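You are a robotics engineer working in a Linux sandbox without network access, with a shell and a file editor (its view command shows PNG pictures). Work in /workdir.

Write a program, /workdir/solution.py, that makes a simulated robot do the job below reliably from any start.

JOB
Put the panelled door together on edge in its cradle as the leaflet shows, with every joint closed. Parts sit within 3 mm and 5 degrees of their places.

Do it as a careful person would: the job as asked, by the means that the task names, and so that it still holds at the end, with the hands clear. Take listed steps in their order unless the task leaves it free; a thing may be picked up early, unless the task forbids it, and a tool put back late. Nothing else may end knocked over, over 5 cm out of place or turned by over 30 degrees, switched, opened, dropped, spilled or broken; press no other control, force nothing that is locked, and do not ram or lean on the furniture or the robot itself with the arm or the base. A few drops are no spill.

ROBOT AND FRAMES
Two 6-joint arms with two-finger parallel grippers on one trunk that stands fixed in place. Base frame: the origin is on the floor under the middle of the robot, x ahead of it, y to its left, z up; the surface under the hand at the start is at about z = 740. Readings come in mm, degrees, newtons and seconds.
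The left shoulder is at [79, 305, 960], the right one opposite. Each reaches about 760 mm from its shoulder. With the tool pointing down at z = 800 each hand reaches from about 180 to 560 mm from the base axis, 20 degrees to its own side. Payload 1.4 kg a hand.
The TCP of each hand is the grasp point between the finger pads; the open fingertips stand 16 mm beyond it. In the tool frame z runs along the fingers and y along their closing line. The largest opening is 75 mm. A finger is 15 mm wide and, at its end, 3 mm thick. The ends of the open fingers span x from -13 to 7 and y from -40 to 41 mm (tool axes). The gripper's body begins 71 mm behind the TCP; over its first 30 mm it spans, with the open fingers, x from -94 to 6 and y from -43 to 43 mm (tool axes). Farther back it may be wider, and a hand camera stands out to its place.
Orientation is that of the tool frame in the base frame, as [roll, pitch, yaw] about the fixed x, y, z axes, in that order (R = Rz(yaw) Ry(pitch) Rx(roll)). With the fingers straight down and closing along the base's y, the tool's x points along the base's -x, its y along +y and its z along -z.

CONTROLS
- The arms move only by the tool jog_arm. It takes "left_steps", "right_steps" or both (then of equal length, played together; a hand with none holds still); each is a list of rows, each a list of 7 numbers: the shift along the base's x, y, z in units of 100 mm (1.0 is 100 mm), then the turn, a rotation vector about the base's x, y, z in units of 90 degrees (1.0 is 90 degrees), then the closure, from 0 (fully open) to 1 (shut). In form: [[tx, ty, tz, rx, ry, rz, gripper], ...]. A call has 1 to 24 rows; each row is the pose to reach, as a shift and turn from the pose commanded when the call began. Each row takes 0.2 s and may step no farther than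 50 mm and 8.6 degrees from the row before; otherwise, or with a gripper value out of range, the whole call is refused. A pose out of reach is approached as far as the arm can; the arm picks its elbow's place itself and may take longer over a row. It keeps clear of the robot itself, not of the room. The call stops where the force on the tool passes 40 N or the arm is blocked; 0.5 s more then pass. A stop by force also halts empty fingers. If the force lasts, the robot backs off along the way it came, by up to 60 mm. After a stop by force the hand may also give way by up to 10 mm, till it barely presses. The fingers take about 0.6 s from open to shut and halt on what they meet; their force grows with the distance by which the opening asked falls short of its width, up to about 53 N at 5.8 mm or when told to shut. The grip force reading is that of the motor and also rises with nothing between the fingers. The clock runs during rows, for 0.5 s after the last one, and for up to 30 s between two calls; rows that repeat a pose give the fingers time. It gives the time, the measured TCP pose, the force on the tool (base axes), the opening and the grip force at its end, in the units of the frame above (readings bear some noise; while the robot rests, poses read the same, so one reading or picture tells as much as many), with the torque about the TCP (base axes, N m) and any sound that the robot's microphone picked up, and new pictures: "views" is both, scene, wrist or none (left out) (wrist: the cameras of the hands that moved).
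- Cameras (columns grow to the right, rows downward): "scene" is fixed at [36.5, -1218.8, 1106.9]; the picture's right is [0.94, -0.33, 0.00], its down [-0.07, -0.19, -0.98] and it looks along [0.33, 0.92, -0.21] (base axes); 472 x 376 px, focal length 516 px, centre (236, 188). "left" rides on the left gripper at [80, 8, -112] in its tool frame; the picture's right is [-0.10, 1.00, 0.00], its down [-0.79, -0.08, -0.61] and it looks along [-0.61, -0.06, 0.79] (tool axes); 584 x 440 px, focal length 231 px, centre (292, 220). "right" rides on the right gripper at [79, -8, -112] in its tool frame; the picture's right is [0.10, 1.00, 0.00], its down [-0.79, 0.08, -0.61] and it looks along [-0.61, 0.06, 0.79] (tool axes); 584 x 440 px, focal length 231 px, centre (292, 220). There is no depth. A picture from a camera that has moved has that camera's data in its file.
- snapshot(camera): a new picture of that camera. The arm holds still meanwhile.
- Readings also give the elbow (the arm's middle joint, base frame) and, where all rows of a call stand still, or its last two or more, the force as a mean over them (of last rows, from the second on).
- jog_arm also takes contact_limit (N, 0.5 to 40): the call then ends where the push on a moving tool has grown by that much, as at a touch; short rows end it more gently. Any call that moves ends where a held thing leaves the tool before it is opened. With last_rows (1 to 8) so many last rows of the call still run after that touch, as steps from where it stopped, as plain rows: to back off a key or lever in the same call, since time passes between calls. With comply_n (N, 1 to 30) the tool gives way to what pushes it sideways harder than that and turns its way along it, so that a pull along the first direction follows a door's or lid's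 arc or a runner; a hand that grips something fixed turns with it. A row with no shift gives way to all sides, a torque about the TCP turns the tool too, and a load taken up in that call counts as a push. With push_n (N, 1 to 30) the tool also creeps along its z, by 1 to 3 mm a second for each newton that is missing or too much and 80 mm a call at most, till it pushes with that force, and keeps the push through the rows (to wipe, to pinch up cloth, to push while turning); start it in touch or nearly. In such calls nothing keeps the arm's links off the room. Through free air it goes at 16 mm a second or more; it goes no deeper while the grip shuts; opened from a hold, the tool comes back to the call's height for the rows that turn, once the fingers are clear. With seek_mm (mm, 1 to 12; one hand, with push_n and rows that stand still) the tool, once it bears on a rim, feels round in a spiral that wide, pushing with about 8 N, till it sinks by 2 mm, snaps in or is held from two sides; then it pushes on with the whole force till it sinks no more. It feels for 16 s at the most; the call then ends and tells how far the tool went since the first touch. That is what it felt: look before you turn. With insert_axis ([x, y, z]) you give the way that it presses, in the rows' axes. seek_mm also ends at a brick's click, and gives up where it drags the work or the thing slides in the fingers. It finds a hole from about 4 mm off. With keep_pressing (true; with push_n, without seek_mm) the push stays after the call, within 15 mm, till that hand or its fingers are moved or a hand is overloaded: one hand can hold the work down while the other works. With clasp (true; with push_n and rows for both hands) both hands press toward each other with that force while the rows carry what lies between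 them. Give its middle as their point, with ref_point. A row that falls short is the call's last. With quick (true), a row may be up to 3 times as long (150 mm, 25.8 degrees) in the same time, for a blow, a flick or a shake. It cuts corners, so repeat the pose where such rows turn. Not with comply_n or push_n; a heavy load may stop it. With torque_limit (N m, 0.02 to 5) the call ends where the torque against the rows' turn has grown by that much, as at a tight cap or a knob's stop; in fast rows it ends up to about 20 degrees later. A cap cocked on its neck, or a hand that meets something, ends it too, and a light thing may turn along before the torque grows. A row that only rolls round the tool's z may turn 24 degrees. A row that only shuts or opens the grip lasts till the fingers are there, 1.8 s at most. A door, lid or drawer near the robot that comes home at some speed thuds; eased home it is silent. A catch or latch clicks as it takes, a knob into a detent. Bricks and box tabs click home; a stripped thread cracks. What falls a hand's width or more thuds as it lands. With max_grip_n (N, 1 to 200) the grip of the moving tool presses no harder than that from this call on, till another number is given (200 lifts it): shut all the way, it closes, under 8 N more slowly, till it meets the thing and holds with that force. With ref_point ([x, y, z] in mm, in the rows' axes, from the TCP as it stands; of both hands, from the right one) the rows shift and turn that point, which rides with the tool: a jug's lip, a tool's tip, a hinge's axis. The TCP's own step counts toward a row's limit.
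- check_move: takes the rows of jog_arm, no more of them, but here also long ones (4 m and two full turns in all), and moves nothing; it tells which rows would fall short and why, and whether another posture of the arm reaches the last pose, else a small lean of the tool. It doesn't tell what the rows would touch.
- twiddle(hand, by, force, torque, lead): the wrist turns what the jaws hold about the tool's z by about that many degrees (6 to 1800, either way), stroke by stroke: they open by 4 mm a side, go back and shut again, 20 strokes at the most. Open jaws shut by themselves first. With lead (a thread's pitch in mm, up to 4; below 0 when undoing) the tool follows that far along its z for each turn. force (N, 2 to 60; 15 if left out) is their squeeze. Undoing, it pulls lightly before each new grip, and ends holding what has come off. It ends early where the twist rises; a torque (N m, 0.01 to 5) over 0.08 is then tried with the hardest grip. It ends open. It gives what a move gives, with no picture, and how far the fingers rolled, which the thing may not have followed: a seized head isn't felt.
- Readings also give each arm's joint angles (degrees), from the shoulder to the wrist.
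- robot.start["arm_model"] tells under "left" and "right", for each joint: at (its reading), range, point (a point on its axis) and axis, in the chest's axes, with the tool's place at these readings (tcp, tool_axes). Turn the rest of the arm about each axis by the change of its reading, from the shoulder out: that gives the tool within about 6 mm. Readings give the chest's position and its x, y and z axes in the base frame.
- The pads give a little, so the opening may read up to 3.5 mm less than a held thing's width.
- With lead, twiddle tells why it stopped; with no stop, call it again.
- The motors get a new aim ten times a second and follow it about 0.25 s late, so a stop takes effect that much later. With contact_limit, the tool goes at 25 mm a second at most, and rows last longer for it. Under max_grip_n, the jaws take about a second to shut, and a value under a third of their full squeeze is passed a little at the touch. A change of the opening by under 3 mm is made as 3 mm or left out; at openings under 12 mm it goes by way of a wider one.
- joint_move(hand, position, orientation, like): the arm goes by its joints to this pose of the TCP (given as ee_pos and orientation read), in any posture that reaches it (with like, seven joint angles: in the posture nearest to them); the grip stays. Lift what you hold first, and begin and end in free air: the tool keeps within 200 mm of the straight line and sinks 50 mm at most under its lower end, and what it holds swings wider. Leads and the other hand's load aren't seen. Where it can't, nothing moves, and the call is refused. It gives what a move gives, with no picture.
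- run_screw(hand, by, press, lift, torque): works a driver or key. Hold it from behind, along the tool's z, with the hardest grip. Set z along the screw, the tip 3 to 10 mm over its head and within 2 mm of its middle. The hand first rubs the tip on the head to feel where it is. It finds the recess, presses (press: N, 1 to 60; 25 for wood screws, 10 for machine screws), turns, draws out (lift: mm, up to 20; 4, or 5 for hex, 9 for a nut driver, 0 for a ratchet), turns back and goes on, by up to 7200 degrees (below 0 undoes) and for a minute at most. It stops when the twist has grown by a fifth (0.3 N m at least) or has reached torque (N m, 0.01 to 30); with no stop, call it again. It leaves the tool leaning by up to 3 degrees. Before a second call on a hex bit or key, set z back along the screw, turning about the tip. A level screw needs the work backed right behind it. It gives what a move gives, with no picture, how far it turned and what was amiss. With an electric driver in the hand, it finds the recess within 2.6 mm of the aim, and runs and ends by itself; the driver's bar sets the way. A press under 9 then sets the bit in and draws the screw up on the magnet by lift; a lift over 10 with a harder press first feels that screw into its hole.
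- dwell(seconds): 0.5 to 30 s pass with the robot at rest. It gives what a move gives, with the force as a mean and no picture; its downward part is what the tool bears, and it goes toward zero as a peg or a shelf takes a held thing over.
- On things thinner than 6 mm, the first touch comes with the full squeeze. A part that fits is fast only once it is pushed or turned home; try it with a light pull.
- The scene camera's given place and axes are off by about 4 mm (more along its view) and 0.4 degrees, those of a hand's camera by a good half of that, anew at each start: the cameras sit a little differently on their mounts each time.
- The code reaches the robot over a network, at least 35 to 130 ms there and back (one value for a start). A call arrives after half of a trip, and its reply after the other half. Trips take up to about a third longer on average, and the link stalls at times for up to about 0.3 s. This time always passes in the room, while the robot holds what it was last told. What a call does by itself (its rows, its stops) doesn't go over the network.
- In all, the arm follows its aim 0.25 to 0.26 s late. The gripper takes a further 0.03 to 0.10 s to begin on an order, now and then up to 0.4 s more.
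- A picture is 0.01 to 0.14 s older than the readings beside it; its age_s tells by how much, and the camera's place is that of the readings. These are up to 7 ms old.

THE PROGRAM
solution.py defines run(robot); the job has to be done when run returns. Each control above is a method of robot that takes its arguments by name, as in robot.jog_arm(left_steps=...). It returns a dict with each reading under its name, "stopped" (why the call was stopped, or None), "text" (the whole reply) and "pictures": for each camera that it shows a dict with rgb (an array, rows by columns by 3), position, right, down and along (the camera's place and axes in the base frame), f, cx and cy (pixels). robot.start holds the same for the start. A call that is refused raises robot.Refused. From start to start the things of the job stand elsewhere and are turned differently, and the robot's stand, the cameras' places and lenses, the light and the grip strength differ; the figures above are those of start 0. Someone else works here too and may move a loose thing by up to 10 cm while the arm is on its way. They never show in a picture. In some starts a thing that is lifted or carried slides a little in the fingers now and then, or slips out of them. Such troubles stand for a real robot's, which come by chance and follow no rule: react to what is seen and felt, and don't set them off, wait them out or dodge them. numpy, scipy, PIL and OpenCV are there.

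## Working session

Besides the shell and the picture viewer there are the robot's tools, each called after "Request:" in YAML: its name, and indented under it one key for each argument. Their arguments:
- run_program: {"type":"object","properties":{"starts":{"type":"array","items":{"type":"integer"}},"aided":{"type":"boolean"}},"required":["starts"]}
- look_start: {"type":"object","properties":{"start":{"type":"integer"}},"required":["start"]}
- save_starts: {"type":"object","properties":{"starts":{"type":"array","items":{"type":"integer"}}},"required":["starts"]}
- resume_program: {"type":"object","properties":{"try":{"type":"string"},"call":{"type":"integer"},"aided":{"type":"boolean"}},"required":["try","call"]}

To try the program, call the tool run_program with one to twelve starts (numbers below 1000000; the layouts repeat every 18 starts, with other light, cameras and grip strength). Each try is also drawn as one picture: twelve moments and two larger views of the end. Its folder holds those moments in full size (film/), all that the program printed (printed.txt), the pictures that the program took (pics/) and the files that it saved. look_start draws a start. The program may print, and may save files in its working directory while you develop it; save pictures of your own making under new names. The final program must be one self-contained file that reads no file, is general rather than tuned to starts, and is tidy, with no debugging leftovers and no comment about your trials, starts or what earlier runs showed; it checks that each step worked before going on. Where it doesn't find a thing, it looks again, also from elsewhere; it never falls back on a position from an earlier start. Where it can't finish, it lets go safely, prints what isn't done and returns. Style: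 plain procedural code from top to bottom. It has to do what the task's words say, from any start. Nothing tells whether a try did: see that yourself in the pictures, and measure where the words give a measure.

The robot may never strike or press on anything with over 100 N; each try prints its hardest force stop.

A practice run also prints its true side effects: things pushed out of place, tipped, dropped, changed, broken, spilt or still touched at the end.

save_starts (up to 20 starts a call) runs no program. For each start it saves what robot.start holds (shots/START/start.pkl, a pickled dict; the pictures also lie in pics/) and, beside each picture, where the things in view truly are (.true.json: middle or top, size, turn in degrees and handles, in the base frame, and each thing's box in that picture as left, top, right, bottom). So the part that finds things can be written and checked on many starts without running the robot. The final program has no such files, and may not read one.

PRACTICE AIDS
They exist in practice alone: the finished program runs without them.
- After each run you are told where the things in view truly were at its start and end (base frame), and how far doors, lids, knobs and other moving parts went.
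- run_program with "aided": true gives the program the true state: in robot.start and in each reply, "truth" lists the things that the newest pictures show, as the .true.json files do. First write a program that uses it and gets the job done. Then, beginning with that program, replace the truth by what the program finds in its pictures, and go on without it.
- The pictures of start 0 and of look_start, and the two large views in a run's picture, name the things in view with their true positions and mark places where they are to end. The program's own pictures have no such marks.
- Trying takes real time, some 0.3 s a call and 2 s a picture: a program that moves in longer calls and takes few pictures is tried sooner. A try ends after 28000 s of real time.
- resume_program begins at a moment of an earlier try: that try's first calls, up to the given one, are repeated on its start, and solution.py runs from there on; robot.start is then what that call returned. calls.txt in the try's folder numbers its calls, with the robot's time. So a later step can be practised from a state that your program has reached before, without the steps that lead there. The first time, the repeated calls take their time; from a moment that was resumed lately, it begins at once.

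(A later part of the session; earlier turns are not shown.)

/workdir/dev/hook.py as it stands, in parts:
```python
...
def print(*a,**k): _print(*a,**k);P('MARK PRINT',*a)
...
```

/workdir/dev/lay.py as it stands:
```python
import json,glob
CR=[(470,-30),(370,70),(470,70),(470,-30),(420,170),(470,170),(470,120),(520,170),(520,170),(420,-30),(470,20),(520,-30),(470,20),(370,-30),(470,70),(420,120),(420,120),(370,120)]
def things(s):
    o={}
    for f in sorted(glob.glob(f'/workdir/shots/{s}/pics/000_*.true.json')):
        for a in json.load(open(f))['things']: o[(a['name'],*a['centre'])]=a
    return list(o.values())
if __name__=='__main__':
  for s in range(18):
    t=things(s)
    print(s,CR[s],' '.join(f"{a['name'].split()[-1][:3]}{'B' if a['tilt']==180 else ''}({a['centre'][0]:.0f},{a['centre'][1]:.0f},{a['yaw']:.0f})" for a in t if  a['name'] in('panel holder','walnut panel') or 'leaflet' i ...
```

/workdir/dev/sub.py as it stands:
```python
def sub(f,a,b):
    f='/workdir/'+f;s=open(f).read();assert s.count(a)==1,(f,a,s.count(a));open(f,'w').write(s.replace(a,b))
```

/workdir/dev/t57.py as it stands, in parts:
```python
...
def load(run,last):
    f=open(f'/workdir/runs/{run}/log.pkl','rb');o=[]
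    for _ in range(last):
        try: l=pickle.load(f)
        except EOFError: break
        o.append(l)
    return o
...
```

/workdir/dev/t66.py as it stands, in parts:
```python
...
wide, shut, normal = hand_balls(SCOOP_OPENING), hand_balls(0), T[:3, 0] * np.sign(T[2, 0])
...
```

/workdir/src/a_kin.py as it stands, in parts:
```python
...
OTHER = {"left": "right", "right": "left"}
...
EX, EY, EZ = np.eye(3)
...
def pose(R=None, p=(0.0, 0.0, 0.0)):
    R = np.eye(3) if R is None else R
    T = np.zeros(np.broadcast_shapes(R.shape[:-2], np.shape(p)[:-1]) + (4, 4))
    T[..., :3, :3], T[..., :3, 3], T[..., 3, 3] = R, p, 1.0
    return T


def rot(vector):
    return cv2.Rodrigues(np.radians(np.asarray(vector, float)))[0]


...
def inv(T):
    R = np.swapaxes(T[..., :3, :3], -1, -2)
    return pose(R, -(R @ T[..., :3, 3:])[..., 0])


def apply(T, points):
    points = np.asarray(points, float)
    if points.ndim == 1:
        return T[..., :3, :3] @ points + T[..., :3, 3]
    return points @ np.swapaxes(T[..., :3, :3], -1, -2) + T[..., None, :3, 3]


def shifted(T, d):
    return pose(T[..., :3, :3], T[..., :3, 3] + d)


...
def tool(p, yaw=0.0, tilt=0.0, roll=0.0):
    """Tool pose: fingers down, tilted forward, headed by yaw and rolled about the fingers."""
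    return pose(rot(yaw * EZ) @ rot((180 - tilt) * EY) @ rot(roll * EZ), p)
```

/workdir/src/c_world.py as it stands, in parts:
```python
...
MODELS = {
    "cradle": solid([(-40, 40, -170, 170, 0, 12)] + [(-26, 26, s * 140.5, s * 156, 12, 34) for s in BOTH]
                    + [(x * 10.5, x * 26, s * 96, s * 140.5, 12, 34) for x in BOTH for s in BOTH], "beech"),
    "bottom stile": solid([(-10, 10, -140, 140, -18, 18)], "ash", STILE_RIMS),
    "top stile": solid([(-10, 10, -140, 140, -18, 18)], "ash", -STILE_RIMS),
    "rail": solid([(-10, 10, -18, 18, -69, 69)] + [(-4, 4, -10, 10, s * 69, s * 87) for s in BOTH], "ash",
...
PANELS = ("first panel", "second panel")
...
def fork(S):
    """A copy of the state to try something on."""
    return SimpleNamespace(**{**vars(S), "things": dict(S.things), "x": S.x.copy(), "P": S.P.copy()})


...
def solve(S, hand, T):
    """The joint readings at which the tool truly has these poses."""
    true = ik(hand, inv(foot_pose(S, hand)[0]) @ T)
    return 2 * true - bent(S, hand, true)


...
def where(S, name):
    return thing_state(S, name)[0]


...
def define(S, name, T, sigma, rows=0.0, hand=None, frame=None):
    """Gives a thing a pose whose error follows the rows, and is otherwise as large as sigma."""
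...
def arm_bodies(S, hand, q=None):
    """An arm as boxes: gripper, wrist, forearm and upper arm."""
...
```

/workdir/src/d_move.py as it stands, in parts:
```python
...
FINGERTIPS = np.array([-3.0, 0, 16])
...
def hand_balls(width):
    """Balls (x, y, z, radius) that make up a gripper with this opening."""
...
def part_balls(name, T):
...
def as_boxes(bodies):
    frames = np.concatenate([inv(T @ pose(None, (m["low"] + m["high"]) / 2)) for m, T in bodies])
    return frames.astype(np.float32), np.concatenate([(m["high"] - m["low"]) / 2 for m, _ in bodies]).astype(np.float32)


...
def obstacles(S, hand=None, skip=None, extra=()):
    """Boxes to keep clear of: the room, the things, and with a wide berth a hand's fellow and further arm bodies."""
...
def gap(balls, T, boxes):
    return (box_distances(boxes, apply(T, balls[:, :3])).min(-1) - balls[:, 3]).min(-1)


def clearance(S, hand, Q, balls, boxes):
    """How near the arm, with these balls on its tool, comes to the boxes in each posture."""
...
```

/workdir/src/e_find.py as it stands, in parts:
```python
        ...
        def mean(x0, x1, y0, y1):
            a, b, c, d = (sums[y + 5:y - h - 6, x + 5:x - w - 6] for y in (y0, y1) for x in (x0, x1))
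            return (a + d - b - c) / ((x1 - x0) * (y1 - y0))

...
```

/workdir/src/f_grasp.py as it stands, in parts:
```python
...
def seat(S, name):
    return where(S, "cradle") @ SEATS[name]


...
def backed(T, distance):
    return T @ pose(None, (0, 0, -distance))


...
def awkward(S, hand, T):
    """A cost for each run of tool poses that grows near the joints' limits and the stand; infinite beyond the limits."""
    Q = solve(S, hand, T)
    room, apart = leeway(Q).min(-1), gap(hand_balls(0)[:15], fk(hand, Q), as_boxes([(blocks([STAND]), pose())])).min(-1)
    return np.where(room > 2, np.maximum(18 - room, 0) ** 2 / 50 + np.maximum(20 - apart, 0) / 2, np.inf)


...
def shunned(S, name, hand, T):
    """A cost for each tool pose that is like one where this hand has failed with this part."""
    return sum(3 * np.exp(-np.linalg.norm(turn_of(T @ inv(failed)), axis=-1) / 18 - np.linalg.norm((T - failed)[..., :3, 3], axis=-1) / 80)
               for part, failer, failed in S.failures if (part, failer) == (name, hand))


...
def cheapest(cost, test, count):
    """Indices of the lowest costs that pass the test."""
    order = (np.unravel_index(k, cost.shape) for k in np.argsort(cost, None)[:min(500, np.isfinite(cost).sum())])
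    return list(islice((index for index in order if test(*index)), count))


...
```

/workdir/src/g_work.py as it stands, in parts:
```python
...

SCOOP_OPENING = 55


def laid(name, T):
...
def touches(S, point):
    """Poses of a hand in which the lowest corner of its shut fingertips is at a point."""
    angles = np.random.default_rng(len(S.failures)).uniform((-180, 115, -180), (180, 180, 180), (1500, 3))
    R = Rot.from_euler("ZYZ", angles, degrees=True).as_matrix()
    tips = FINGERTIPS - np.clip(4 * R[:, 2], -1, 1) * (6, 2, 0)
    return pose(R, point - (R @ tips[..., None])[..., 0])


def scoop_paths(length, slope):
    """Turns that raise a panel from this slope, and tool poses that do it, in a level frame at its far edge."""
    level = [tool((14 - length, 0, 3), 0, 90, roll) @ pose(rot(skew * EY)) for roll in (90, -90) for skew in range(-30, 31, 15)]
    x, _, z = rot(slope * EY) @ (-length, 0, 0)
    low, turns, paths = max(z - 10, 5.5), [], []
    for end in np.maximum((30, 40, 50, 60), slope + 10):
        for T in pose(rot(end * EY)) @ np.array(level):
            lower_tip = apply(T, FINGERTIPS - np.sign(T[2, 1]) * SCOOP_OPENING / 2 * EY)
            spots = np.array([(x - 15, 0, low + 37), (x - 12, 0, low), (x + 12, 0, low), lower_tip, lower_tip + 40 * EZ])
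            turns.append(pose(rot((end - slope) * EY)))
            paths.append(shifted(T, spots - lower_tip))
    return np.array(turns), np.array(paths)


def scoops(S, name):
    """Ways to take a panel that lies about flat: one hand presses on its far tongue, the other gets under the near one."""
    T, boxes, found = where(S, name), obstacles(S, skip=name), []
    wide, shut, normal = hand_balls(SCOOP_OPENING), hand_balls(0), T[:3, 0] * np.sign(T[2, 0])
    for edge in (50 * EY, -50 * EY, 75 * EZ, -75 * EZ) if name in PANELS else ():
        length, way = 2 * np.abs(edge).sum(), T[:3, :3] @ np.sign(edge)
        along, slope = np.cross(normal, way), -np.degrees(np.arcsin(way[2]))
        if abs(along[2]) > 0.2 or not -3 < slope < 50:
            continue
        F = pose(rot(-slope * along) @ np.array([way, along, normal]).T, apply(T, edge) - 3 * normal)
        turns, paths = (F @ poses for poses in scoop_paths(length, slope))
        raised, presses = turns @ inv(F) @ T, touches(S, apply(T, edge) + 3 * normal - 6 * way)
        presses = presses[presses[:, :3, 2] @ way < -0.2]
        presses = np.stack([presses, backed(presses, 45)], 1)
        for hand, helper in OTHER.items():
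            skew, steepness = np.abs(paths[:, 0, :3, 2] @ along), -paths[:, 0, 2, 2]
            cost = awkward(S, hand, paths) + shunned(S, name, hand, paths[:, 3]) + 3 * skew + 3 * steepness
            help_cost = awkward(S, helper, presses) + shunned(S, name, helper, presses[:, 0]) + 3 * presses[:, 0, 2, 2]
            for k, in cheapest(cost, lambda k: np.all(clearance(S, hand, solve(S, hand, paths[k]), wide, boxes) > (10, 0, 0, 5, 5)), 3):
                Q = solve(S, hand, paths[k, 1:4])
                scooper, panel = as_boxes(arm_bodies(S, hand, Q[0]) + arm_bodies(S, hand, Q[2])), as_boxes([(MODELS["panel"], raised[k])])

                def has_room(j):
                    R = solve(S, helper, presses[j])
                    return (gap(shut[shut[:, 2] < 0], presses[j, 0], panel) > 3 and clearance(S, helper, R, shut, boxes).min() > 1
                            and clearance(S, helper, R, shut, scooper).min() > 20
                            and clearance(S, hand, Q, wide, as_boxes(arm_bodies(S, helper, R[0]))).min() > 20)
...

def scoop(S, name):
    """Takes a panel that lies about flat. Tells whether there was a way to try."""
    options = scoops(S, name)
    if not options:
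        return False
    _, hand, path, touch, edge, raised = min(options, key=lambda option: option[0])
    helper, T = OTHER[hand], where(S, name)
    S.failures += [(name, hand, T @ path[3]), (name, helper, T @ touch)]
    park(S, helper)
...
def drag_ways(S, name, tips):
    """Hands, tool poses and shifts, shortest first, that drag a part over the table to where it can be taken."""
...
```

```bash
cd /workdir; cat dev/base.py; grep -H 'checked 4' runs/040*/out.txt | cut -c1-100; for s in 0 2 4 13; do echo == $s; grep -E 'DROP|tracked|dragged|scooped|TRACE|PRINT|STOP' runs/042_start$s/out.txt | cut -c1-170 | head -40; done
```

```text
import pickle,json,sys,time,glob,os
sys.path.insert(0,'/workdir/dev');from sheet import sheet
from lay import CR,things
for _f in sorted(glob.glob('/workdir/src/*.py')): exec(compile(open(_f).read(),_f,'exec'))
np.set_printoptions(precision=2,suppress=True,linewidth=200)
def truth_world(s,ts=None):
    W={'cradle':pose(None,(*CR[s%18],740))};n={'rail':0,'panel':0};A=rot(-90*EZ)
    for t in ts or things(s%18):
        R=rot(t['yaw']*EZ);c=t['centre']
        if t['name']=='ash stile': W['top stile' if t['tilt']>90 else 'bottom stile']=pose(R@A,c)
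        if t['name']=='ash muntin': W['muntin']=pose(R@rot(90*EX)@A,c)
        if t['name']=='ash rail':
            T=pose(R@rot(90*EX)@A,c)
            if T[1,1]<0: T=T@pose(rot(180*EZ))
            W[('first','second')[n['rail']]+' rail']=T;n['rail']+=1
        if t['name']=='walnut panel': W[('first','second')[n['panel']]+' panel']=pose(R@A,c);n['panel']+=1
    if 'second panel' in W:
        a,b=W['first panel'],W['second panel'];W['holder']=pose(a[:3,:3],(*(a[:2,3]+b[:2,3])/2,740))
    return W
def overlay(S,view,names=None,s=2,gam=.8):
    C=camera_state(S,view)[0];order=list(S.things)
    ed=visible_edges(view,scene_from(S,view,C),[order.index(n) for n in names or order],4)
    im=cv2.resize((255*(view['rgb']/255)**gam).astype('u1'),None,fx=s,fy=s,interpolation=cv2.INTER_CUBIC)
    if len(ed['uv']):
        pl,st=edge_profiles(view,ed,4);q=nearest_edges(pl,st,.9)[1][:,(pl.shape[1]-1)//2]
        for uv,k in zip(ed['uv'],q): cv2.circle(im,tuple(np.round(((uv+.5)*s-.5)*16).astype(int)),12,(0,255,255) if k>.3 else (255,0,0),-1,cv2.LINE_AA,4)
    return np.ascontiguousarray(im[::-1,::-1])
runs/040_start120/out.txt:[214] MARK checked 4 0.1/0.1 t=396.1 cpu=32 real=290 checks=129
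runs/040_start121/out.txt:[261] MARK checked 4 -0.3/-0.3 t=486.5 cpu=55 real=380 checks=167
runs/040_start122/out.txt:[182] MARK checked 4 -0.4/-0.4 t=339.1 cpu=26 real=238 checks=109
runs/040_start123/out.txt:[245] MARK checked 4 0.3/0.3 t=432.1 cpu=42 real=347 checks=158
runs/040_start124/out.txt:[212] MARK checked 4 -0.1/-0.1 t=422.4 cpu=34 real=309 checks=128
runs/040_start125/out.txt:[240] MARK checked 4 -1.1/-1.1 t=463.2 cpu=42 real=348 checks=152
runs/040_start126/out.txt:[217] MARK checked 4 -0.5/-0.5 t=412.4 cpu=35 real=296 checks=132
runs/040_start127/out.txt:[277] MARK checked 4 0.1/0.1 t=545.1 cpu=62 real=409 checks=171
runs/040_start128/out.txt:[234] MARK checked 4 -0.2/-0.2 t=436.5 cpu=39 real=348 checks=139
runs/040_start129/out.txt:[233] MARK checked 4 0.0/0.0 t=437.1 cpu=38 real=334 checks=141
runs/040_start130/out.txt:[222] MARK checked 4 0.3/0.3 t=466.0 cpu=38 real=341 checks=137
runs/040_start131/out.txt:[203] MARK checked 4 0.2/0.2 t=403.2 cpu=29 real=295 checks=126
== 0
[246] MARK DROP first panel [ 594. -153. 1026.]
[247] MARK PRINT Trying again: the first panel has slipped out of the right hand.
[247] TRACE notice_drop:721 < send:740 < set_fingers:837 < move:2448 < travel:785 < bring:1975 < put_in:2184 < run:2285
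[272] MARK tracked first panel True [ 554. -104.  749.] [-0.99 -0.12  0.05] truth off 12.2 tilt 91
[272] MARK scooped first panel False None [ 554. -104.  749.]
[288] MARK dragged first panel True [575.  14. 540.]
[300] MARK tracked first panel True [566. -44. 746.] [-1.  0. -0.] truth off 12.6 tilt 90
[300] MARK scooped first panel False None [566. -44. 746.]
[318] MARK dragged first panel True [580.  34. 540.]
[333] MARK tracked first panel True [577.  -4. 745.] [-1. -0.  0.] truth off 13.7 tilt 90
[333] MARK scooped first panel False None [577.  -4. 745.]
[347] MARK dragged first panel True [599.  35. 540.]
[360] MARK tracked first panel True [590.  15. 746.] [ 1. -0. -0.] truth off 13.5 tilt 90
[390] MARK scooped first panel True left [585.   2. 814.]
[391] MARK DROP first panel [631.  45. 973.]
[392] MARK PRINT Trying again: the first panel has slipped out of the left hand.
[392] TRACE notice_drop:721 < send:740 < set_fingers:837 < move:2448 < travel:785 < hand_over:1903 < run:2283
[415] MARK tracked first panel True [655.  78. 745.] [-1. -0.  0.] truth off 14.0 tilt 90
[447] MARK scooped first panel True left [652.  64. 816.]
[552] MARK DROP second panel [ 489.  -99. 1028.]
[553] MARK PRINT Trying again: the second panel has slipped out of the right hand.
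[553] TRACE notice_drop:721 < send:740 < set_fingers:837 < move:2448 < travel:785 < bring:1975 < put_in:2184 < run:2285
[578] MARK tracked second panel True [ 590. -100.  745.] [ 1. -0. -0.] truth off 12.2 tilt 90
[578] MARK scooped second panel False None [ 590. -100.  745.]
[578] MARK dragged second panel False [ 590. -100.  745.]
[578] MARK PRINT Trying again: no hand can bring the second panel to its place.
[578] TRACE turn_round:1675 < fetch:1885 < run:2281
[588] MARK scooped second panel False None [591. -99. 744.]
[588] MARK dragged second panel False [591. -99. 744.]
[588] MARK PRINT Trying again: no hand can bring the second panel to its place.
[588] TRACE turn_round:1675 < fetch:1885 < run:2281
[596] MARK scooped second panel False None [591. -99. 744.]
[596] MARK dragged second panel False [591. -99. 744.]
[596] MARK PRINT Trying again: no hand can bring the second panel to its place.
[596] TRACE turn_round:1675 < fetch:1885 < run:2281
[604] MARK scooped second panel False None [591. -99. 744.]
[604] MARK dragged second panel False [591. -99. 744.]
[604] MARK PRINT Trying again: no hand can bring the second panel to its place.
[604] TRACE turn_round:1675 < fetch:1885 < run:2281
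[612] MARK scooped second panel False None [591. -99. 744.]
== 2
[283] MARK DROP first panel [ 586. -149. 1004.]
[284] MARK PRINT Trying again: the first panel has slipped out of the right hand.
[284] TRACE notice_drop:721 < send:740 < set_fingers:837 < move:2448 < travel:785 < bring:1975 < put_in:2184 < run:2285
[309] MARK tracked first panel True [ 492. -211.  759.] [ 0.97 -0.03  0.22] truth off 16.7 tilt 103
[311] MARK scooped first panel False None [ 493. -211.  755.]
[324] MARK dragged first panel True [ 458. -182.  540.]
[339] MARK tracked first panel True [ 466. -197.  745.] [-1.    0.02  0.01] truth off 16.0 tilt 90
[339] MARK scooped first panel False None [ 466. -197.  745.]
[351] MARK dragged first panel True [ 424. -212.  540.]
[364] MARK tracked first panel True [ 427. -210.  747.] [ 1.   -0.03  0.  ] truth off 14.6 tilt 90
[397] MARK scooped first panel True right [ 433. -195.  819.]
[398] MARK DROP first panel [ 490. -153.  877.]
[399] MARK PRINT Trying again: the first panel has slipped out of the right hand.
[399] TRACE notice_drop:721 < send:740 < set_fingers:837 < move:2448 < travel:785 < hand_over:1903 < run:2283
[423] MARK tracked first panel True [ 466. -196.  744.] [ 1.   -0.02  0.01] truth off 15.7 tilt 90
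[423] MARK scooped first panel False None [ 466. -196.  744.]
[435] MARK dragged first panel True [ 443. -157.  540.]
[450] MARK tracked first panel True [ 447. -156.  745.] [ 1.   -0.03 -0.01] truth off 14.2 tilt 90
[450] MARK scooped first panel False None [ 447. -156.  745.]
[461] MARK dragged first panel True [ 405. -141.  540.]
[476] MARK tracked first panel True [ 410. -143.  745.] [-1.    0.03 -0.  ] truth off 13.7 tilt 90
[506] MARK scooped first panel True right [ 417. -137.  811.]
[644] MARK DROP second panel [ 546.  -38. 1020.]
[645] MARK PRINT Trying again: the second panel has slipped out of the right hand.
[645] TRACE notice_drop:721 < send:740 < set_fingers:837 < move:2448 < travel:785 < bring:1975 < put_in:2184 < run:2285
[669] MARK tracked second panel True [ 548. -119.  762.] [ 0.97 -0.02 -0.25] truth off 17.1 tilt 76
[685] MARK DROP second panel [ 542. -116.  789.]
[840] MARK PRINT The door is together.
== 4
[286] MARK DROP first panel [486. -87. 950.]
[287] MARK PRINT Trying again: the first panel has slipped out of the right hand.
[287] TRACE notice_drop:721 < send:740 < set_fingers:837 < move:2448 < travel:785 < hand_over:1903 < run:2283
[327] MARK tracked first panel True [670. 165. 748.] [-1.   -0.02  0.  ] truth off 304.3 tilt 26
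[327] MARK scooped first panel False None [670. 165. 748.]
[327] MARK dragged first panel False [670. 165. 748.]
[327] MARK PRINT Trying again: no hand can bring the first panel to its place.
[327] TRACE turn_round:1675 < fetch:1885 < run:2281
[337] MARK scooped first panel False None [670. 165. 748.]
[337] MARK dragged first panel False [670. 165. 748.]
[337] MARK PRINT Trying again: no hand can bring the first panel to its place.
[337] TRACE turn_round:1675 < fetch:1885 < run:2281
[345] MARK scooped first panel False None [670. 165. 748.]
[345] MARK dragged first panel False [670. 165. 748.]
[345] MARK PRINT Trying again: no hand can bring the first panel to its place.
[345] TRACE turn_round:1675 < fetch:1885 < run:2281
[353] MARK scooped first panel False None [670. 165. 748.]
[353] MARK dragged first panel False [670. 165. 748.]
[353] MARK PRINT Trying again: no hand can bring the first panel to its place.
[353] TRACE turn_round:1675 < fetch:1885 < run:2281
[361] MARK scooped first panel False None [670. 165. 748.]
[361] MARK dragged first panel False [670. 165. 748.]
[361] MARK PRINT Trying again: no hand can bring the first panel to its place.
[361] TRACE turn_round:1675 < fetch:1885 < run:2281
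[369] MARK scooped first panel False None [670. 165. 748.]
[369] MARK dragged first panel False [670. 165. 748.]
[369] MARK PRINT Trying again: no hand can bring the first panel to its place.
[369] TRACE turn_round:1675 < fetch:1885 < run:2281
[377] MARK scooped first panel False None [670. 165. 748.]
[377] MARK dragged first panel False [670. 165. 748.]
[377] MARK PRINT Trying again: no hand can bring the first panel to its place.
[377] TRACE turn_round:1675 < fetch:1885 < run:2281
[385] MARK PRINT Not in place: first panel, second panel, top stile.
== 13
[246] MARK PRINT Trying again: there is no free way for the right hand.
[246] TRACE travel:782 < hand_over:1903 < run:2283
[253] MARK PRINT Trying again: there is no free way for the right hand.
[253] TRACE travel:782 < hand_over:1903 < run:2283
[261] MARK DROP first panel [ 411. -146.  907.]
[262] MARK PRINT Trying again: the first panel has slipped out of the right hand.
[262] TRACE notice_drop:721 < send:740 < set_fingers:837 < move:2448 < travel:785 < hand_over:1903 < run:2283
[286] MARK tracked first panel True [ 365. -209.  809.] [ 0.34 -0.    0.94] truth off 13.1 tilt 20
[297] MARK DROP first panel [ 392. -175. 1020.]
[298] MARK PRINT Trying again: the first panel has slipped out of the right hand.
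[298] TRACE notice_drop:721 < send:740 < set_fingers:837 < move:2448 < travel:785 < bring:1975 < put_in:2184 < run:2285
[326] MARK tracked first panel True [ 667. -147.  747.] [-1.   -0.01  0.01] truth off 259.5 tilt 0
[326] MARK scooped first panel False None [ 667. -147.  747.]
[326] MARK dragged first panel False [ 667. -147.  747.]
[326] MARK PRINT Trying again: no hand can bring the first panel to its place.
[326] TRACE turn_round:1675 < fetch:1885 < run:2281
[336] MARK scooped first panel False None [ 668. -147.  747.]
[336] MARK dragged first panel False [ 668. -147.  747.]
[336] MARK PRINT Trying again: no hand can bring the first panel to its place.
[336] TRACE turn_round:1675 < fetch:1885 < run:2281
[344] MARK scooped first panel False None [ 668. -147.  747.]
[344] MARK dragged first panel False [ 668. -147.  747.]
[344] MARK PRINT Trying again: no hand can bring the first panel to its place.
[344] TRACE turn_round:1675 < fetch:1885 < run:2281
[352] MARK scooped first panel False None [ 668. -147.  747.]
[352] MARK dragged first panel False [ 668. -147.  747.]
[352] MARK PRINT Trying again: no hand can bring the first panel to its place.
[352] TRACE turn_round:1675 < fetch:1885 < run:2281
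[360] MARK PRINT Not in place: first panel, second panel, top stile.
```

```bash
cd /workdir; cat > dev/t67.py <<'E'
# scoop feasibility benchmark: t67.py [drag]
exec(open('/workdir/dev/base.py').read())
import re
cv2.setNumThreads(1)
def cases(n=8):
    for s in range(120,132):
        c=re.search(r'\[(\d+)\] MARK checked 4',open(f'/workdir/runs/040_start{s}/out.txt').read())[1]
        S0=SimpleNamespace(**pickle.load(open(f'/workdir/runs/040_start{s}/state_{c}.pkl','rb')));rng=np.random.default_rng(s);name='first panel';k=0
        S0.in_holder=S0.in_holder-{name};S0.fallen={name};boxes=obstacles(S0,skip=name)
        while k<n:
            a=rng.random();p=(a*where(S0,'holder')[:2,3]+(1-a)*seat(S0,name)[:2,3])+rng.normal(size=2)*(70,50)
            T=pose(rot(rng.uniform(0,180)*EZ)@rot(90*EY),(*p,745.5))
            if gap(part_balls(name,T),pose(None,8*EZ),boxes)<1 or p[0]<230: continue
            S=fork(S0);define(S,name,T,.1);k+=1
            yield s,S,name
if __name__=='__main__':
    res=[];t=time.time()
    for i,(s,S,name) in enumerate(cases()):
        if len(sys.argv)>2 and i%2!=int(sys.argv[2]): continue
        T=where(S,name);ok=bool(scoops(S,name));d=None
        if not ok and 'drag' in sys.argv: d=next(drag_ways(S,name,T[:3,3]+5.5*EZ),None)
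        res.append((ok,d is not None))
        if not ok: print(i,s,T[:2,3].round(0),'rel',(T[:2,3]-where(S,'cradle')[:2,3]).round(0),'long dir',T[:2,2].round(1),'drag',None if d is None else d[2][:2].round(0),flush=True)
    print('direct %.2f drag %.2f'%tuple(np.mean(res,0)),len(res),time.time()-t)
E
export OMP_NUM_THREADS=1 OPENBLAS_NUM_THREADS=1; (timeout 550 python3 dev/t67.py drag 0 > dev/a0.txt) & timeout 550 python3 dev/t67.py drag 1 > dev/a1.txt; wait; cat dev/a0.txt dev/a1.txt
```

```text
0 120 [ 599. -139.] rel [ 140. -150.] long dir [0.9 0.4] drag None
2 120 [ 583. -153.] rel [ 124. -164.] long dir [1.  0.3] drag None
6 120 [ 609. -113.] rel [ 149. -124.] long dir [0.8 0.6] drag None
8 121 [ 488. -134.] rel [ 123. -101.] long dir [0.3 0.9] drag None
10 121 [ 566. -360.] rel [ 200. -328.] long dir [0.2 1. ] drag None
12 121 [ 590. -299.] rel [ 224. -267.] long dir [-0.7  0.7] drag None
14 121 [ 240. -150.] rel [-125. -117.] long dir [0.4 0.9] drag None
18 122 [ 531. -204.] rel [  62. -270.] long dir [0.3 1. ] drag [-45.   0.]
20 122 [585. -14.] rel [115. -80.] long dir [-0.2  1. ] drag None
28 123 [518. 102.] rel [106. -19.] long dir [-0.2  1. ] drag [40. 69.]
30 123 [259.  79.] rel [-153.  -42.] long dir [-1.   0.2] drag [23. 39.]
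32 124 [557.   8.] rel [ 154. -105.] long dir [1.  0.2] drag None
34 124 [534.  51.] rel [131. -62.] long dir [-0.7  0.7] drag None
36 124 [540. 134.] rel [137.  20.] long dir [1.  0.2] drag [ 8. 44.]
42 125 [660. -76.] rel [ 291. -198.] long dir [-0.2  1. ] drag None
44 125 [ 677. -130.] rel [ 308. -251.] long dir [-0.3  0.9] drag None
48 126 [ 451. -315.] rel [ -10. -293.] long dir [0.5 0.9] drag [-34.  29.]
54 126 [600. -75.] rel [139. -53.] long dir [-0.8  0.6] drag None
60 127 [ 623. -272.] rel [ 245. -343.] long dir [-0.2  1. ] drag None
62 127 [242. 142.] rel [-136.   70.] long dir [0.3 0.9] drag [ 8. 44.]
66 128 [595. -19.] rel [ 124. -103.] long dir [-0.3  1. ] drag None
68 128 [615. -96.] rel [ 144. -181.] long dir [-0.7  0.7] drag None
74 129 [ 531. -496.] rel [  54. -463.] long dir [-0.8  0.7] drag [-85. 147.]
76 129 [ 540. -266.] rel [  63. -233.] long dir [0.5 0.9] drag None
80 130 [375. -46.] rel [ -40. -225.] long dir [-1.   0.2] drag [-45.   0.]
84 130 [703. -35.] rel [ 288. -214.] long dir [0.9 0.5] drag None
86 130 [682. -93.] rel [ 267. -272.] long dir [-0.5  0.9] drag None
88 131 [629.  60.] rel [ 157. -108.] long dir [-0.4  0.9] drag None
92 131 [624.  72.] rel [152. -96.] long dir [-0.6  0.8] drag None
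94 131 [629. 153.] rel [157. -15.] long dir [-1.   0.2] drag None
direct 0.38 drag 0.17 48 116.33467268943787
1 120 [ 783. -344.] rel [ 324. -355.] long dir [0.6 0.8] drag None
7 120 [580.  24.] rel [120.  13.] long dir [-1.   0.1] drag [ 8. 44.]
9 121 [248.   7.] rel [-118.   40.] long dir [-0.1  1. ] drag [-21. 118.]
15 121 [ 537. -269.] rel [ 172. -236.] long dir [-0.3  1. ] drag None
19 122 [572.  36.] rel [103. -30.] long dir [-0.1  1. ] drag [  8. -44.]
21 122 [ 864. -210.] rel [ 394. -276.] long dir [-0.5  0.9] drag None
29 123 [558.  86.] rel [146. -34.] long dir [-0.2  1. ] drag [-21. 118.]
31 123 [560.  73.] rel [148. -48.] long dir [0.2 1. ] drag [ 8. 44.]
35 124 [553.  48.] rel [150. -65.] long dir [-0.4  0.9] drag [14. 79.]
37 124 [551.  35.] rel [147. -78.] long dir [-0.2  1. ] drag [ 21. 118.]
39 124 [533.  53.] rel [129. -60.] long dir [0.7 0.7] drag None
41 125 [465. 114.] rel [96. -7.] long dir [-0.  1.] drag [45.  0.]
45 125 [257. 126.] rel [-112.    5.] long dir [-0.3  1. ] drag [ -21. -118.]
49 126 [ 628. -156.] rel [ 167. -134.] long dir [-0.4  0.9] drag None
51 126 [ 604. -117.] rel [143. -94.] long dir [0.2 1. ] drag [14. 79.]
55 126 [ 596. -126.] rel [ 135. -103.] long dir [0.4 0.9] drag None
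61 127 [241. -39.] rel [-137. -111.] long dir [0.2 1. ] drag [  8. -44.]
63 127 [245.  49.] rel [-133.  -23.] long dir [0.2 1. ] drag [  21. -118.]
73 129 [ 526. -272.] rel [  50. -239.] long dir [0.8 0.6] drag [-61. -51.]
79 129 [ 510. -323.] rel [  33. -289.] long dir [0.8 0.6] drag [-42.  15.]
83 130 [669. -32.] rel [ 254. -211.] long dir [-0.6  0.8] drag None
85 130 [531.  53.] rel [ 117. -126.] long dir [0.3 1. ] drag None
87 130 [589.  54.] rel [ 174. -125.] long dir [-1.   0.2] drag None
89 131 [652. 141.] rel [180. -27.] long dir [-0.1  1. ] drag None
91 131 [638.  43.] rel [ 166. -125.] long dir [0.3 0.9] drag None
95 131 [615. 107.] rel [143. -61.] long dir [-1.   0.3] drag [23. 39.]
direct 0.46 drag 0.31 48 112.65977168083191
```

```bash
cd /workdir; cp -r src old/src_043; python3 - <<'E'
exec(open('dev/sub.py').read())
s=open('src/g_work.py').read()
a=s.index('def scoop_paths');b=s.index('def scoop(S')
new='''def scoop_paths(length, slope):
    """Turns that raise a panel from this slope, and tool poses that do it, in a level frame at its far edge."""
    level = [tool((14 - length, aside * (200 - length), 3), 0, 90, roll) @ pose(rot(skew * EY))
             for roll in (90, -90) for skew in range(-40, 41, 10) for aside in (-0.36, 0, 0.36)]
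    x, _, z = rot(slope * EY) @ (-length, 0, 0)
    low, turns, paths = max(z - 10, 5.5), [], []
    for end in np.maximum((30, 40, 50, 60), slope + 10):
        for T in pose(rot(end * EY)) @ np.array(level):
            tip = apply(T, FINGERTIPS - np.sign(T[2, 1]) * SCOOP_OPENING / 2 * EY)
            spots = np.array([(x - 15, tip[1], low + 37), (x - 12, tip[1], low), (x + 12, tip[1], low), tip, tip + 40 * EZ])
            turns.append(pose(rot((end - slope) * EY)))
            paths.append(shifted(T, spots - tip))
    return np.array(turns), np.array(paths)


def scoops(S, name):
    """Ways to take a panel that lies about flat: one hand presses on its far tongue, the other gets under the near one."""
    T, boxes, found = where(S, name), obstacles(S, skip=name), []
    wide, shut, normal = hand_balls(SCOOP_OPENING), hand_balls(0), T[:3, 0] * np.sign(T[2, 0])
    for edge in (50 * EY, -50 * EY, 75 * EZ, -75 * EZ) if name in PANELS else ():
        length, way = 2 * np.abs(edge).sum(), T[:3, :3] @ np.sign(edge)
        along, slope = np.cross(normal, way), -np.degrees(np.arcsin(way[2]))
        if abs(along[2]) > 0.2 or not -3 < slope < 50:
            continue
        F = pose(rot(-slope * along) @ np.array([way, along, normal]).T, apply(T, edge) - 3 * normal)
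        turns, paths = (F @ poses for poses in scoop_paths(length, slope))
        spots = apply(T, edge) + 3 * normal - 6 * way + np.outer((-0.3, 0, 0.3), (200 - length) * along)
        raised, presses = turns @ inv(F) @ T, touches(S, spots[np.arange(TOUCHES) % 3])
        presses = presses[presses[:, :3, 2] @ way < LEANOK]
        presses = np.stack([presses, backed(presses, 45)], 1)
        for hand, helper in OTHER.items():
            skew, steepness = np.abs(paths[:, 0, :3, 2] @ along), -paths[:, 0, 2, 2]
            cost = awkward(S, hand, paths) + shunned(S, name, hand, paths[:, 3]) + 3 * skew + 3 * steepness
            cost += np.abs((paths[:, 3, :3, 3] - F[:3, 3]) @ along) / 40
            help_cost = awkward(S, helper, presses) + shunned(S, name, helper, presses[:, 0]) + 3 * presses[:, 0, 2, 2]
            help_cost += np.abs((presses[:, 0, :3, 3] - F[:3, 3]) @ along) / 40 + 2 * presses[:, 0, :3, 2] @ way
            helps = None
            for k, in cheapest(cost, lambda k: np.all(clearance(S, hand, solve(S, hand, paths[k]), wide, boxes) > (10, 0, 0, 5, 5)), NPATH):
                if helps is None:
                    helps = cheapest(help_cost, lambda j: clearance(S, helper, solve(S, helper, presses[j]), shut, boxes).min() > 1, 60)
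                Q = solve(S, hand, paths[k, 1:4])
                scooper, panel = as_boxes(arm_bodies(S, hand, Q[0]) + arm_bodies(S, hand, Q[2])), as_boxes([(MODELS["panel"], raised[k])])

                def has_room(j):
                    R = solve(S, helper, presses[j])
                    return (gap(shut[shut[:, 2] < 0], presses[j, 0], panel) > 3 and clearance(S, helper, R, shut, scooper).min() > MUTUAL
                            and clearance(S, hand, Q, wide, as_boxes(arm_bodies(S, helper, R[0]))).min() > MUTUAL)

                found += [(cost[k] + help_cost[j], hand, *(inv(T) @ P for P in (paths[k], presses[j, 0], F, raised[k])))
                          for j, in islice((j for j in helps if has_room(*j)), 1)]
    return found


'''
s=s[:a]+new+s[b:]
s=s.replace('SCOOP_OPENING = 55','SCOOP_OPENING = 55\nTOUCHES = 3000\nLEANOK=0.2;MUTUAL=20;NPATH=12').replace('(1500, 3))','(TOUCHES, 3))')
open('src/g_work.py','w').write(s)
E
export OMP_NUM_THREADS=1 OPENBLAS_NUM_THREADS=1; (timeout 550 python3 dev/t67.py x 0 > dev/a0.txt) & timeout 550 python3 dev/t67.py x 1 > dev/a1.txt; wait; cat dev/a0.txt dev/a1.txt
```

```text
0 120 [ 599. -139.] rel [ 140. -150.] long dir [0.9 0.4] drag None
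2 120 [ 583. -153.] rel [ 124. -164.] long dir [1.  0.3] drag None
6 120 [ 609. -113.] rel [ 149. -124.] long dir [0.8 0.6] drag None
8 121 [ 488. -134.] rel [ 123. -101.] long dir [0.3 0.9] drag None
10 121 [ 566. -360.] rel [ 200. -328.] long dir [0.2 1. ] drag None
12 121 [ 590. -299.] rel [ 224. -267.] long dir [-0.7  0.7] drag None
18 122 [ 531. -204.] rel [  62. -270.] long dir [0.3 1. ] drag None
28 123 [518. 102.] rel [106. -19.] long dir [-0.2  1. ] drag None
44 125 [ 677. -130.] rel [ 308. -251.] long dir [-0.3  0.9] drag None
54 126 [600. -75.] rel [139. -53.] long dir [-0.8  0.6] drag None
60 127 [ 623. -272.] rel [ 245. -343.] long dir [-0.2  1. ] drag None
66 128 [595. -19.] rel [ 124. -103.] long dir [-0.3  1. ] drag None
68 128 [615. -96.] rel [ 144. -181.] long dir [-0.7  0.7] drag None
74 129 [ 531. -496.] rel [  54. -463.] long dir [-0.8  0.7] drag None
76 129 [ 540. -266.] rel [  63. -233.] long dir [0.5 0.9] drag None
84 130 [703. -35.] rel [ 288. -214.] long dir [0.9 0.5] drag None
88 131 [629.  60.] rel [ 157. -108.] long dir [-0.4  0.9] drag None
92 131 [624.  72.] rel [152. -96.] long dir [-0.6  0.8] drag None
94 131 [629. 153.] rel [157. -15.] long dir [-1.   0.2] drag None
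direct 0.60 drag 0.00 48 53.343695640563965
1 120 [ 783. -344.] rel [ 324. -355.] long dir [0.6 0.8] drag None
7 120 [580.  24.] rel [120.  13.] long dir [-1.   0.1] drag None
9 121 [248.   7.] rel [-118.   40.] long dir [-0.1  1. ] drag None
15 121 [ 537. -269.] rel [ 172. -236.] long dir [-0.3  1. ] drag None
19 122 [572.  36.] rel [103. -30.] long dir [-0.1  1. ] drag None
21 122 [ 864. -210.] rel [ 394. -276.] long dir [-0.5  0.9] drag None
29 123 [558.  86.] rel [146. -34.] long dir [-0.2  1. ] drag None
35 124 [553.  48.] rel [150. -65.] long dir [-0.4  0.9] drag None
45 125 [257. 126.] rel [-112.    5.] long dir [-0.3  1. ] drag None
49 126 [ 628. -156.] rel [ 167. -134.] long dir [-0.4  0.9] drag None
51 126 [ 604. -117.] rel [143. -94.] long dir [0.2 1. ] drag None
55 126 [ 596. -126.] rel [ 135. -103.] long dir [0.4 0.9] drag None
63 127 [245.  49.] rel [-133.  -23.] long dir [0.2 1. ] drag None
79 129 [ 510. -323.] rel [  33. -289.] long dir [0.8 0.6] drag None
83 130 [669. -32.] rel [ 254. -211.] long dir [-0.6  0.8] drag None
87 130 [589.  54.] rel [ 174. -125.] long dir [-1.   0.2] drag None
89 131 [652. 141.] rel [180. -27.] long dir [-0.1  1. ] drag None
95 131 [615. 107.] rel [143. -61.] long dir [-1.   0.3] drag None
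direct 0.62 drag 0.00 48 57.23623871803284
```

```bash
cd /workdir; cat > dev/t68.py <<'E'
__name__='x';exec(open('/workdir/dev/t67.py').read())
want=set(map(int,sys.argv[1].split(',')))
for i,(s,S,name) in enumerate(cases()):
    if i not in want: continue
    T, boxes = where(S, name), obstacles(S, skip=name)
    wide, shut, normal = hand_balls(SCOOP_OPENING), hand_balls(0), T[:3, 0] * np.sign(T[2, 0]);out=[]
    for edge in (50 * EY, -50 * EY, 75 * EZ, -75 * EZ):
        length, way = 2 * np.abs(edge).sum(), T[:3, :3] @ np.sign(edge)
        along, slope = np.cross(normal, way), 0
        F = pose(np.array([way, along, normal]).T, apply(T, edge) - 3 * normal)
        turns, paths = (F @ poses for poses in scoop_paths(length, slope))
        spots = apply(T, edge) + 3 * normal - 6 * way + np.outer((-0.3, 0, 0.3), (200 - length) * along)
        presses = touches(S, spots[np.arange(TOUCHES) % 3]);presses = presses[presses[:, :3, 2] @ way < .5]
        presses = np.stack([presses, backed(presses, 45)], 1)
        for hand, helper in OTHER.items():
            cost = awkward(S, hand, paths);hc=awkward(S, helper, presses)
            C=np.array([clearance(S, hand, solve(S, hand, paths[k]), wide, boxes) for k in np.flatnonzero(np.isfinite(cost))]).reshape(-1,5)
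            H=np.array([clearance(S, helper, solve(S, helper, presses[k]), shut, boxes).min() for k in np.flatnonzero(np.isfinite(hc))[:200]])
            if len(C): out.append(f"{hand[0]}{length}{way[:2].round(1)} s{np.all(C>(10,0,0,5,5),1).sum()}/{len(C)} h{(H>1).sum()}/{len(H)}")
    print(i,T[:2,3].round(0),'cr',where(S,'cradle')[:2,3].round(0),'hold',where(S,'holder')[:2,3].round(0),' | '.join(out),flush=True)
E
export OMP_NUM_THREADS=1 OPENBLAS_NUM_THREADS=1; (timeout 550 python3 dev/t68.py 0,2,6,8,10,12,18,28,44,54,60,66,68,76,84,88,92,94 > dev/a0.txt) & timeout 550 python3 dev/t68.py 7,9,15,19,29,35,45,49,51,55,63,79,83,87,89,95 > dev/a1.txt; wait; cat dev/a0.txt dev/a1.txt
```

```text
0 [ 599. -139.] cr [459.  11.] hold [ 625. -272.] r100.0[-0.4  0.9] s0/11 h0/191 | l100.0[ 0.4 -0.9] s0/77 h42/200 | r100.0[ 0.4 -0.9] s0/30 h0/0 | l150.0[0.9 0.4] s0/7 h12/29 | r150.0[0.9 0.4] s12/202 h0/17
2 [ 583. -153.] cr [459.  11.] hold [ 625. -272.] r100.0[-0.3  1. ] s0/23 h0/192 | l100.0[ 0.3 -1. ] s0/69 h34/200 | r100.0[ 0.3 -1. ] s0/27 h0/1 | l150.0[1.  0.3] s0/14 h17/61 | r150.0[1.  0.3] s26/215 h0/6
6 [ 609. -113.] cr [459.  11.] hold [ 625. -272.] r100.0[-0.6  0.8] s0/1 h2/200 | l100.0[ 0.6 -0.8] s0/98 h47/200 | r100.0[ 0.6 -0.8] s0/35 h0/0 | l150.0[0.8 0.6] s0/3 h6/37 | r150.0[0.8 0.6] s5/160 h0/48
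8 [ 488. -134.] cr [366. -33.] hold [ 442. -316.] r100.0[-0.9  0.3] s0/3 h23/200 | l100.0[ 0.9 -0.3] s0/137 h100/200 | r100.0[ 0.9 -0.3] s0/97 h16/46 | r150.0[0.3 0.9] s0/82 h65/200 | l150.0[-0.3 -0.9] s0/31 h31/200 | r150.0[-0.3 -0.9] s0/1 h0/139
10 [ 566. -360.] cr [366. -33.] hold [ 442. -316.] r100.0[ 1.  -0.2] s0/212 h0/0 | r150.0[0.2 1. ] s35/35 h0/0 | r150.0[-0.2 -1. ] s1/23 h0/0
12 [ 590. -299.] cr [366. -33.] hold [ 442. -316.] r100.0[0.7 0.7] s0/86 h0/0 | r150.0[ 0.7 -0.7] s2/72 h0/0
18 [ 531. -204.] cr [470.  66.] hold [ 670. -183.] l100.0[ 1.  -0.3] s3/64 h181/200 | r100.0[ 1.  -0.3] s74/151 h0/9 | r150.0[0.3 1. ] s64/64 h2/200 | l150.0[-0.3 -1. ] s0/14 h186/200 | r150.0[-0.3 -1. ] s0/7 h8/12
28 [518. 102.] cr [412. 120.] hold [ 529. -101.] l100.0[1.  0.2] s0/126 h2/51 | r100.0[1.  0.2] s0/99 h127/200 | l150.0[-0.2  1. ] s0/1 h0/119 | r150.0[-0.2  1. ] s0/38 h63/200 | l150.0[ 0.2 -1. ] s0/66 h22/200
44 [ 677. -130.] cr [370. 122.] hold [ 557. -140.] l100.0[0.9 0.3] s0/3 h0/1 | r100.0[0.9 0.3] s0/144 h0/0 | l150.0[ 0.3 -0.9] s0/26 h22/180 | r150.0[ 0.3 -0.9] s0/4 h0/0
54 [600. -75.] cr [461. -23.] hold [ 561. -341.] l100.0[0.6 0.8] s0/4 h22/111 | r100.0[0.6 0.8] s1/129 h5/146 | l150.0[ 0.8 -0.6] s0/140 h67/200 | r150.0[ 0.8 -0.6] s0/41 h0/0
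60 [ 623. -272.] cr [378.  72.] hold [ 479. -230.] r100.0[1.  0.2] s8/191 h0/0 | r150.0[-0.2  1. ] s5/5 h0/7 | r150.0[ 0.2 -1. ] s0/30 h0/0
66 [595. -19.] cr [471.  85.] hold [ 576. -259.] l100.0[1.  0.3] s0/49 h7/13 | r100.0[1.  0.3] s0/181 h12/96 | r150.0[-0.3  1. ] s2/20 h17/200 | l150.0[ 0.3 -1. ] s0/58 h52/200
68 [615. -96.] cr [471.  85.] hold [ 576. -259.] l100.0[0.7 0.7] s0/4 h14/82 | r100.0[0.7 0.7] s3/133 h0/91 | l150.0[ 0.7 -0.7] s0/113 h18/171 | r150.0[ 0.7 -0.7] s0/40 h0/0
76 [ 540. -266.] cr [477. -34.] hold [ 660. -347.] l100.0[ 0.9 -0.5] s0/26 h155/200 | r100.0[ 0.9 -0.5] s23/128 h0/0 | r150.0[0.5 0.9] s71/71 h0/46 | r150.0[-0.5 -0.9] s0/2 h0/0
84 [703. -35.] cr [415. 179.] hold [ 541. -108.] l100.0[ 0.5 -0.9] s0/41 h3/67 | l150.0[0.9 0.5] s0/4 h0/0 | r150.0[0.9 0.5] s0/91 h0/0
88 [629.  60.] cr [472. 168.] hold [ 583. -104.] l100.0[0.9 0.4] s0/61 h0/0 | r100.0[0.9 0.4] s0/113 h23/81 | r150.0[-0.4  0.9] s0/3 h34/200 | l150.0[ 0.4 -0.9] s0/49 h1/145
92 [624.  72.] cr [472. 168.] hold [ 583. -104.] l100.0[0.8 0.6] s0/39 h0/0 | r100.0[0.8 0.6] s0/109 h57/168 | l150.0[ 0.6 -0.8] s0/103 h1/101
94 [629. 153.] cr [472. 168.] hold [ 583. -104.] l100.0[-0.2 -1. ] s1/18 h2/86 | l100.0[0.2 1. ] s1/13 h0/0 | r100.0[0.2 1. ] s0/29 h52/200 | l150.0[ 1.  -0.2] s0/205 h0/0 | r150.0[ 1.  -0.2] s0/8 h3/6
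7 [580.  24.] cr [459.  11.] hold [ 625. -272.] l100.0[-0.1 -1. ] s0/36 h20/200 | r100.0[0.1 1. ] s0/42 h28/200 | l150.0[ 1.  -0.1] s0/147 h2/35 | r150.0[ 1.  -0.1] s0/75 h7/38
9 [248.   7.] cr [366. -33.] hold [ 442. -316.] l100.0[-1.  -0.1] s0/43 h27/200 | r100.0[-1.  -0.1] s0/33 h21/200 | l100.0[1.  0.1] s0/86 h32/200 | r100.0[1.  0.1] s0/94 h37/200 | l150.0[-0.1  1. ] s0/8 h36/200 | r150.0[-0.1  1. ] s0/95 h25/200 | l150.0[ 0.1 -1. ] s0/101 h19/200 | r150.0[ 0.1 -1. ] s0/30 h37/200
15 [ 537. -269.] cr [366. -33.] hold [ 442. -316.] l100.0[1.  0.3] s0/1 h79/200 | r100.0[1.  0.3] s0/200 h0/1 | r150.0[-0.3  1. ] s17/22 h0/128 | l150.0[ 0.3 -1. ] s0/41 h77/200 | r150.0[ 0.3 -1. ] s1/50 h0/0
19 [572.  36.] cr [470.  66.] hold [ 670. -183.] l100.0[1.  0.1] s0/108 h5/46 | r100.0[1.  0.1] s0/109 h41/144 | r150.0[-0.1  1. ] s0/35 h25/200 | l150.0[ 0.1 -1. ] s0/48 h28/200
29 [558.  86.] cr [412. 120.] hold [ 529. -101.] l100.0[1.  0.2] s0/99 h0/14 | r100.0[1.  0.2] s0/126 h156/200 | r150.0[-0.2  1. ] s0/25 h85/200 | l150.0[ 0.2 -1. ] s1/60 h7/200
35 [553.  48.] cr [403. 113.] hold [ 535. -150.] l100.0[0.9 0.4] s0/69 h7/33 | r100.0[0.9 0.4] s0/174 h129/200 | r150.0[-0.4  0.9] s0/22 h89/200 | l150.0[ 0.4 -0.9] s2/74 h23/200
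45 [257. 126.] cr [370. 122.] hold [ 557. -140.] l100.0[-1.  -0.3] s0/78 h46/200 | r100.0[-1.  -0.3] s0/4 h33/200 | l100.0[1.  0.3] s0/90 h42/200 | r100.0[1.  0.3] s0/88 h18/200 | l150.0[-0.3  1. ] s0/46 h38/200 | r150.0[-0.3  1. ] s0/87 h29/200 | l150.0[ 0.3 -1. ] s0/69 h41/200
49 [ 628. -156.] cr [461. -23.] hold [ 561. -341.] l100.0[0.9 0.4] s0/2 h21/51 | r100.0[0.9 0.4] s2/191 h0/5 | r150.0[-0.4  0.9] s0/1 h0/145 | l150.0[ 0.4 -0.9] s0/55 h38/200 | r150.0[ 0.4 -0.9] s0/26 h0/0
51 [ 604. -117.] cr [461. -23.] hold [ 561. -341.] l100.0[ 1.  -0.2] s0/81 h57/135 | r100.0[ 1.  -0.2] s0/118 h0/1 | r150.0[0.2 1. ] s0/47 h2/161 | l150.0[-0.2 -1. ] s0/9 h56/200
55 [ 596. -126.] cr [461. -23.] hold [ 561. -341.] l100.0[ 0.9 -0.4] s0/99 h76/200 | r100.0[ 0.9 -0.4] s0/72 h0/0 | r150.0[0.4 0.9] s2/65 h0/127 | l150.0[-0.4 -0.9] s0/2 h62/200
63 [245.  49.] cr [378.  72.] hold [ 479. -230.] l100.0[-1.   0.2] s0/52 h40/200 | r100.0[-1.   0.2] s0/40 h42/200 | l100.0[ 1.  -0.2] s0/90 h51/200 | r100.0[ 1.  -0.2] s0/71 h34/200 | l150.0[0.2 1. ] s0/43 h65/200 | r150.0[0.2 1. ] s1/150 h26/200 | l150.0[-0.2 -1. ] s0/89 h47/200
79 [ 510. -323.] cr [477. -34.] hold [ 660. -347.] r100.0[-0.6  0.8] s4/5 h2/30 | r100.0[ 0.6 -0.8] s17/86 h0/0 | r150.0[0.8 0.6] s84/91 h0/0
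83 [669. -32.] cr [415. 179.] hold [ 541. -108.] l100.0[0.8 0.6] s0/9 h0/0 | r100.0[0.8 0.6] s0/125 h0/30 | l150.0[ 0.6 -0.8] s0/75 h2/111 | r150.0[ 0.6 -0.8] s0/3 h0/0
87 [589.  54.] cr [415. 179.] hold [ 541. -108.] l100.0[-0.2 -1. ] s0/31 h26/200 | l100.0[0.2 1. ] s0/2 h8/67 | r100.0[0.2 1. ] s0/45 h29/200 | l150.0[ 1.  -0.2] s0/176 h5/28 | r150.0[ 1.  -0.2] s0/53 h0/25
89 [652. 141.] cr [472. 168.] hold [ 583. -104.] l100.0[1.  0.1] s3/150 h0/0 | r100.0[1.  0.1] s0/31 h11/29 | r150.0[-0.1  1. ] s0/1 h55/200 | l150.0[ 0.1 -1. ] s2/29 h2/67
95 [615. 107.] cr [472. 168.] hold [ 583. -104.] l100.0[-0.3 -1. ] s1/18 h7/186 | l100.0[0.3 1. ] s0/12 h0/3 | r100.0[0.3 1. ] s0/58 h61/200 | l150.0[ 1.  -0.3] s0/205 h0/3 | r150.0[ 1.  -0.3] s0/15 h3/7
```

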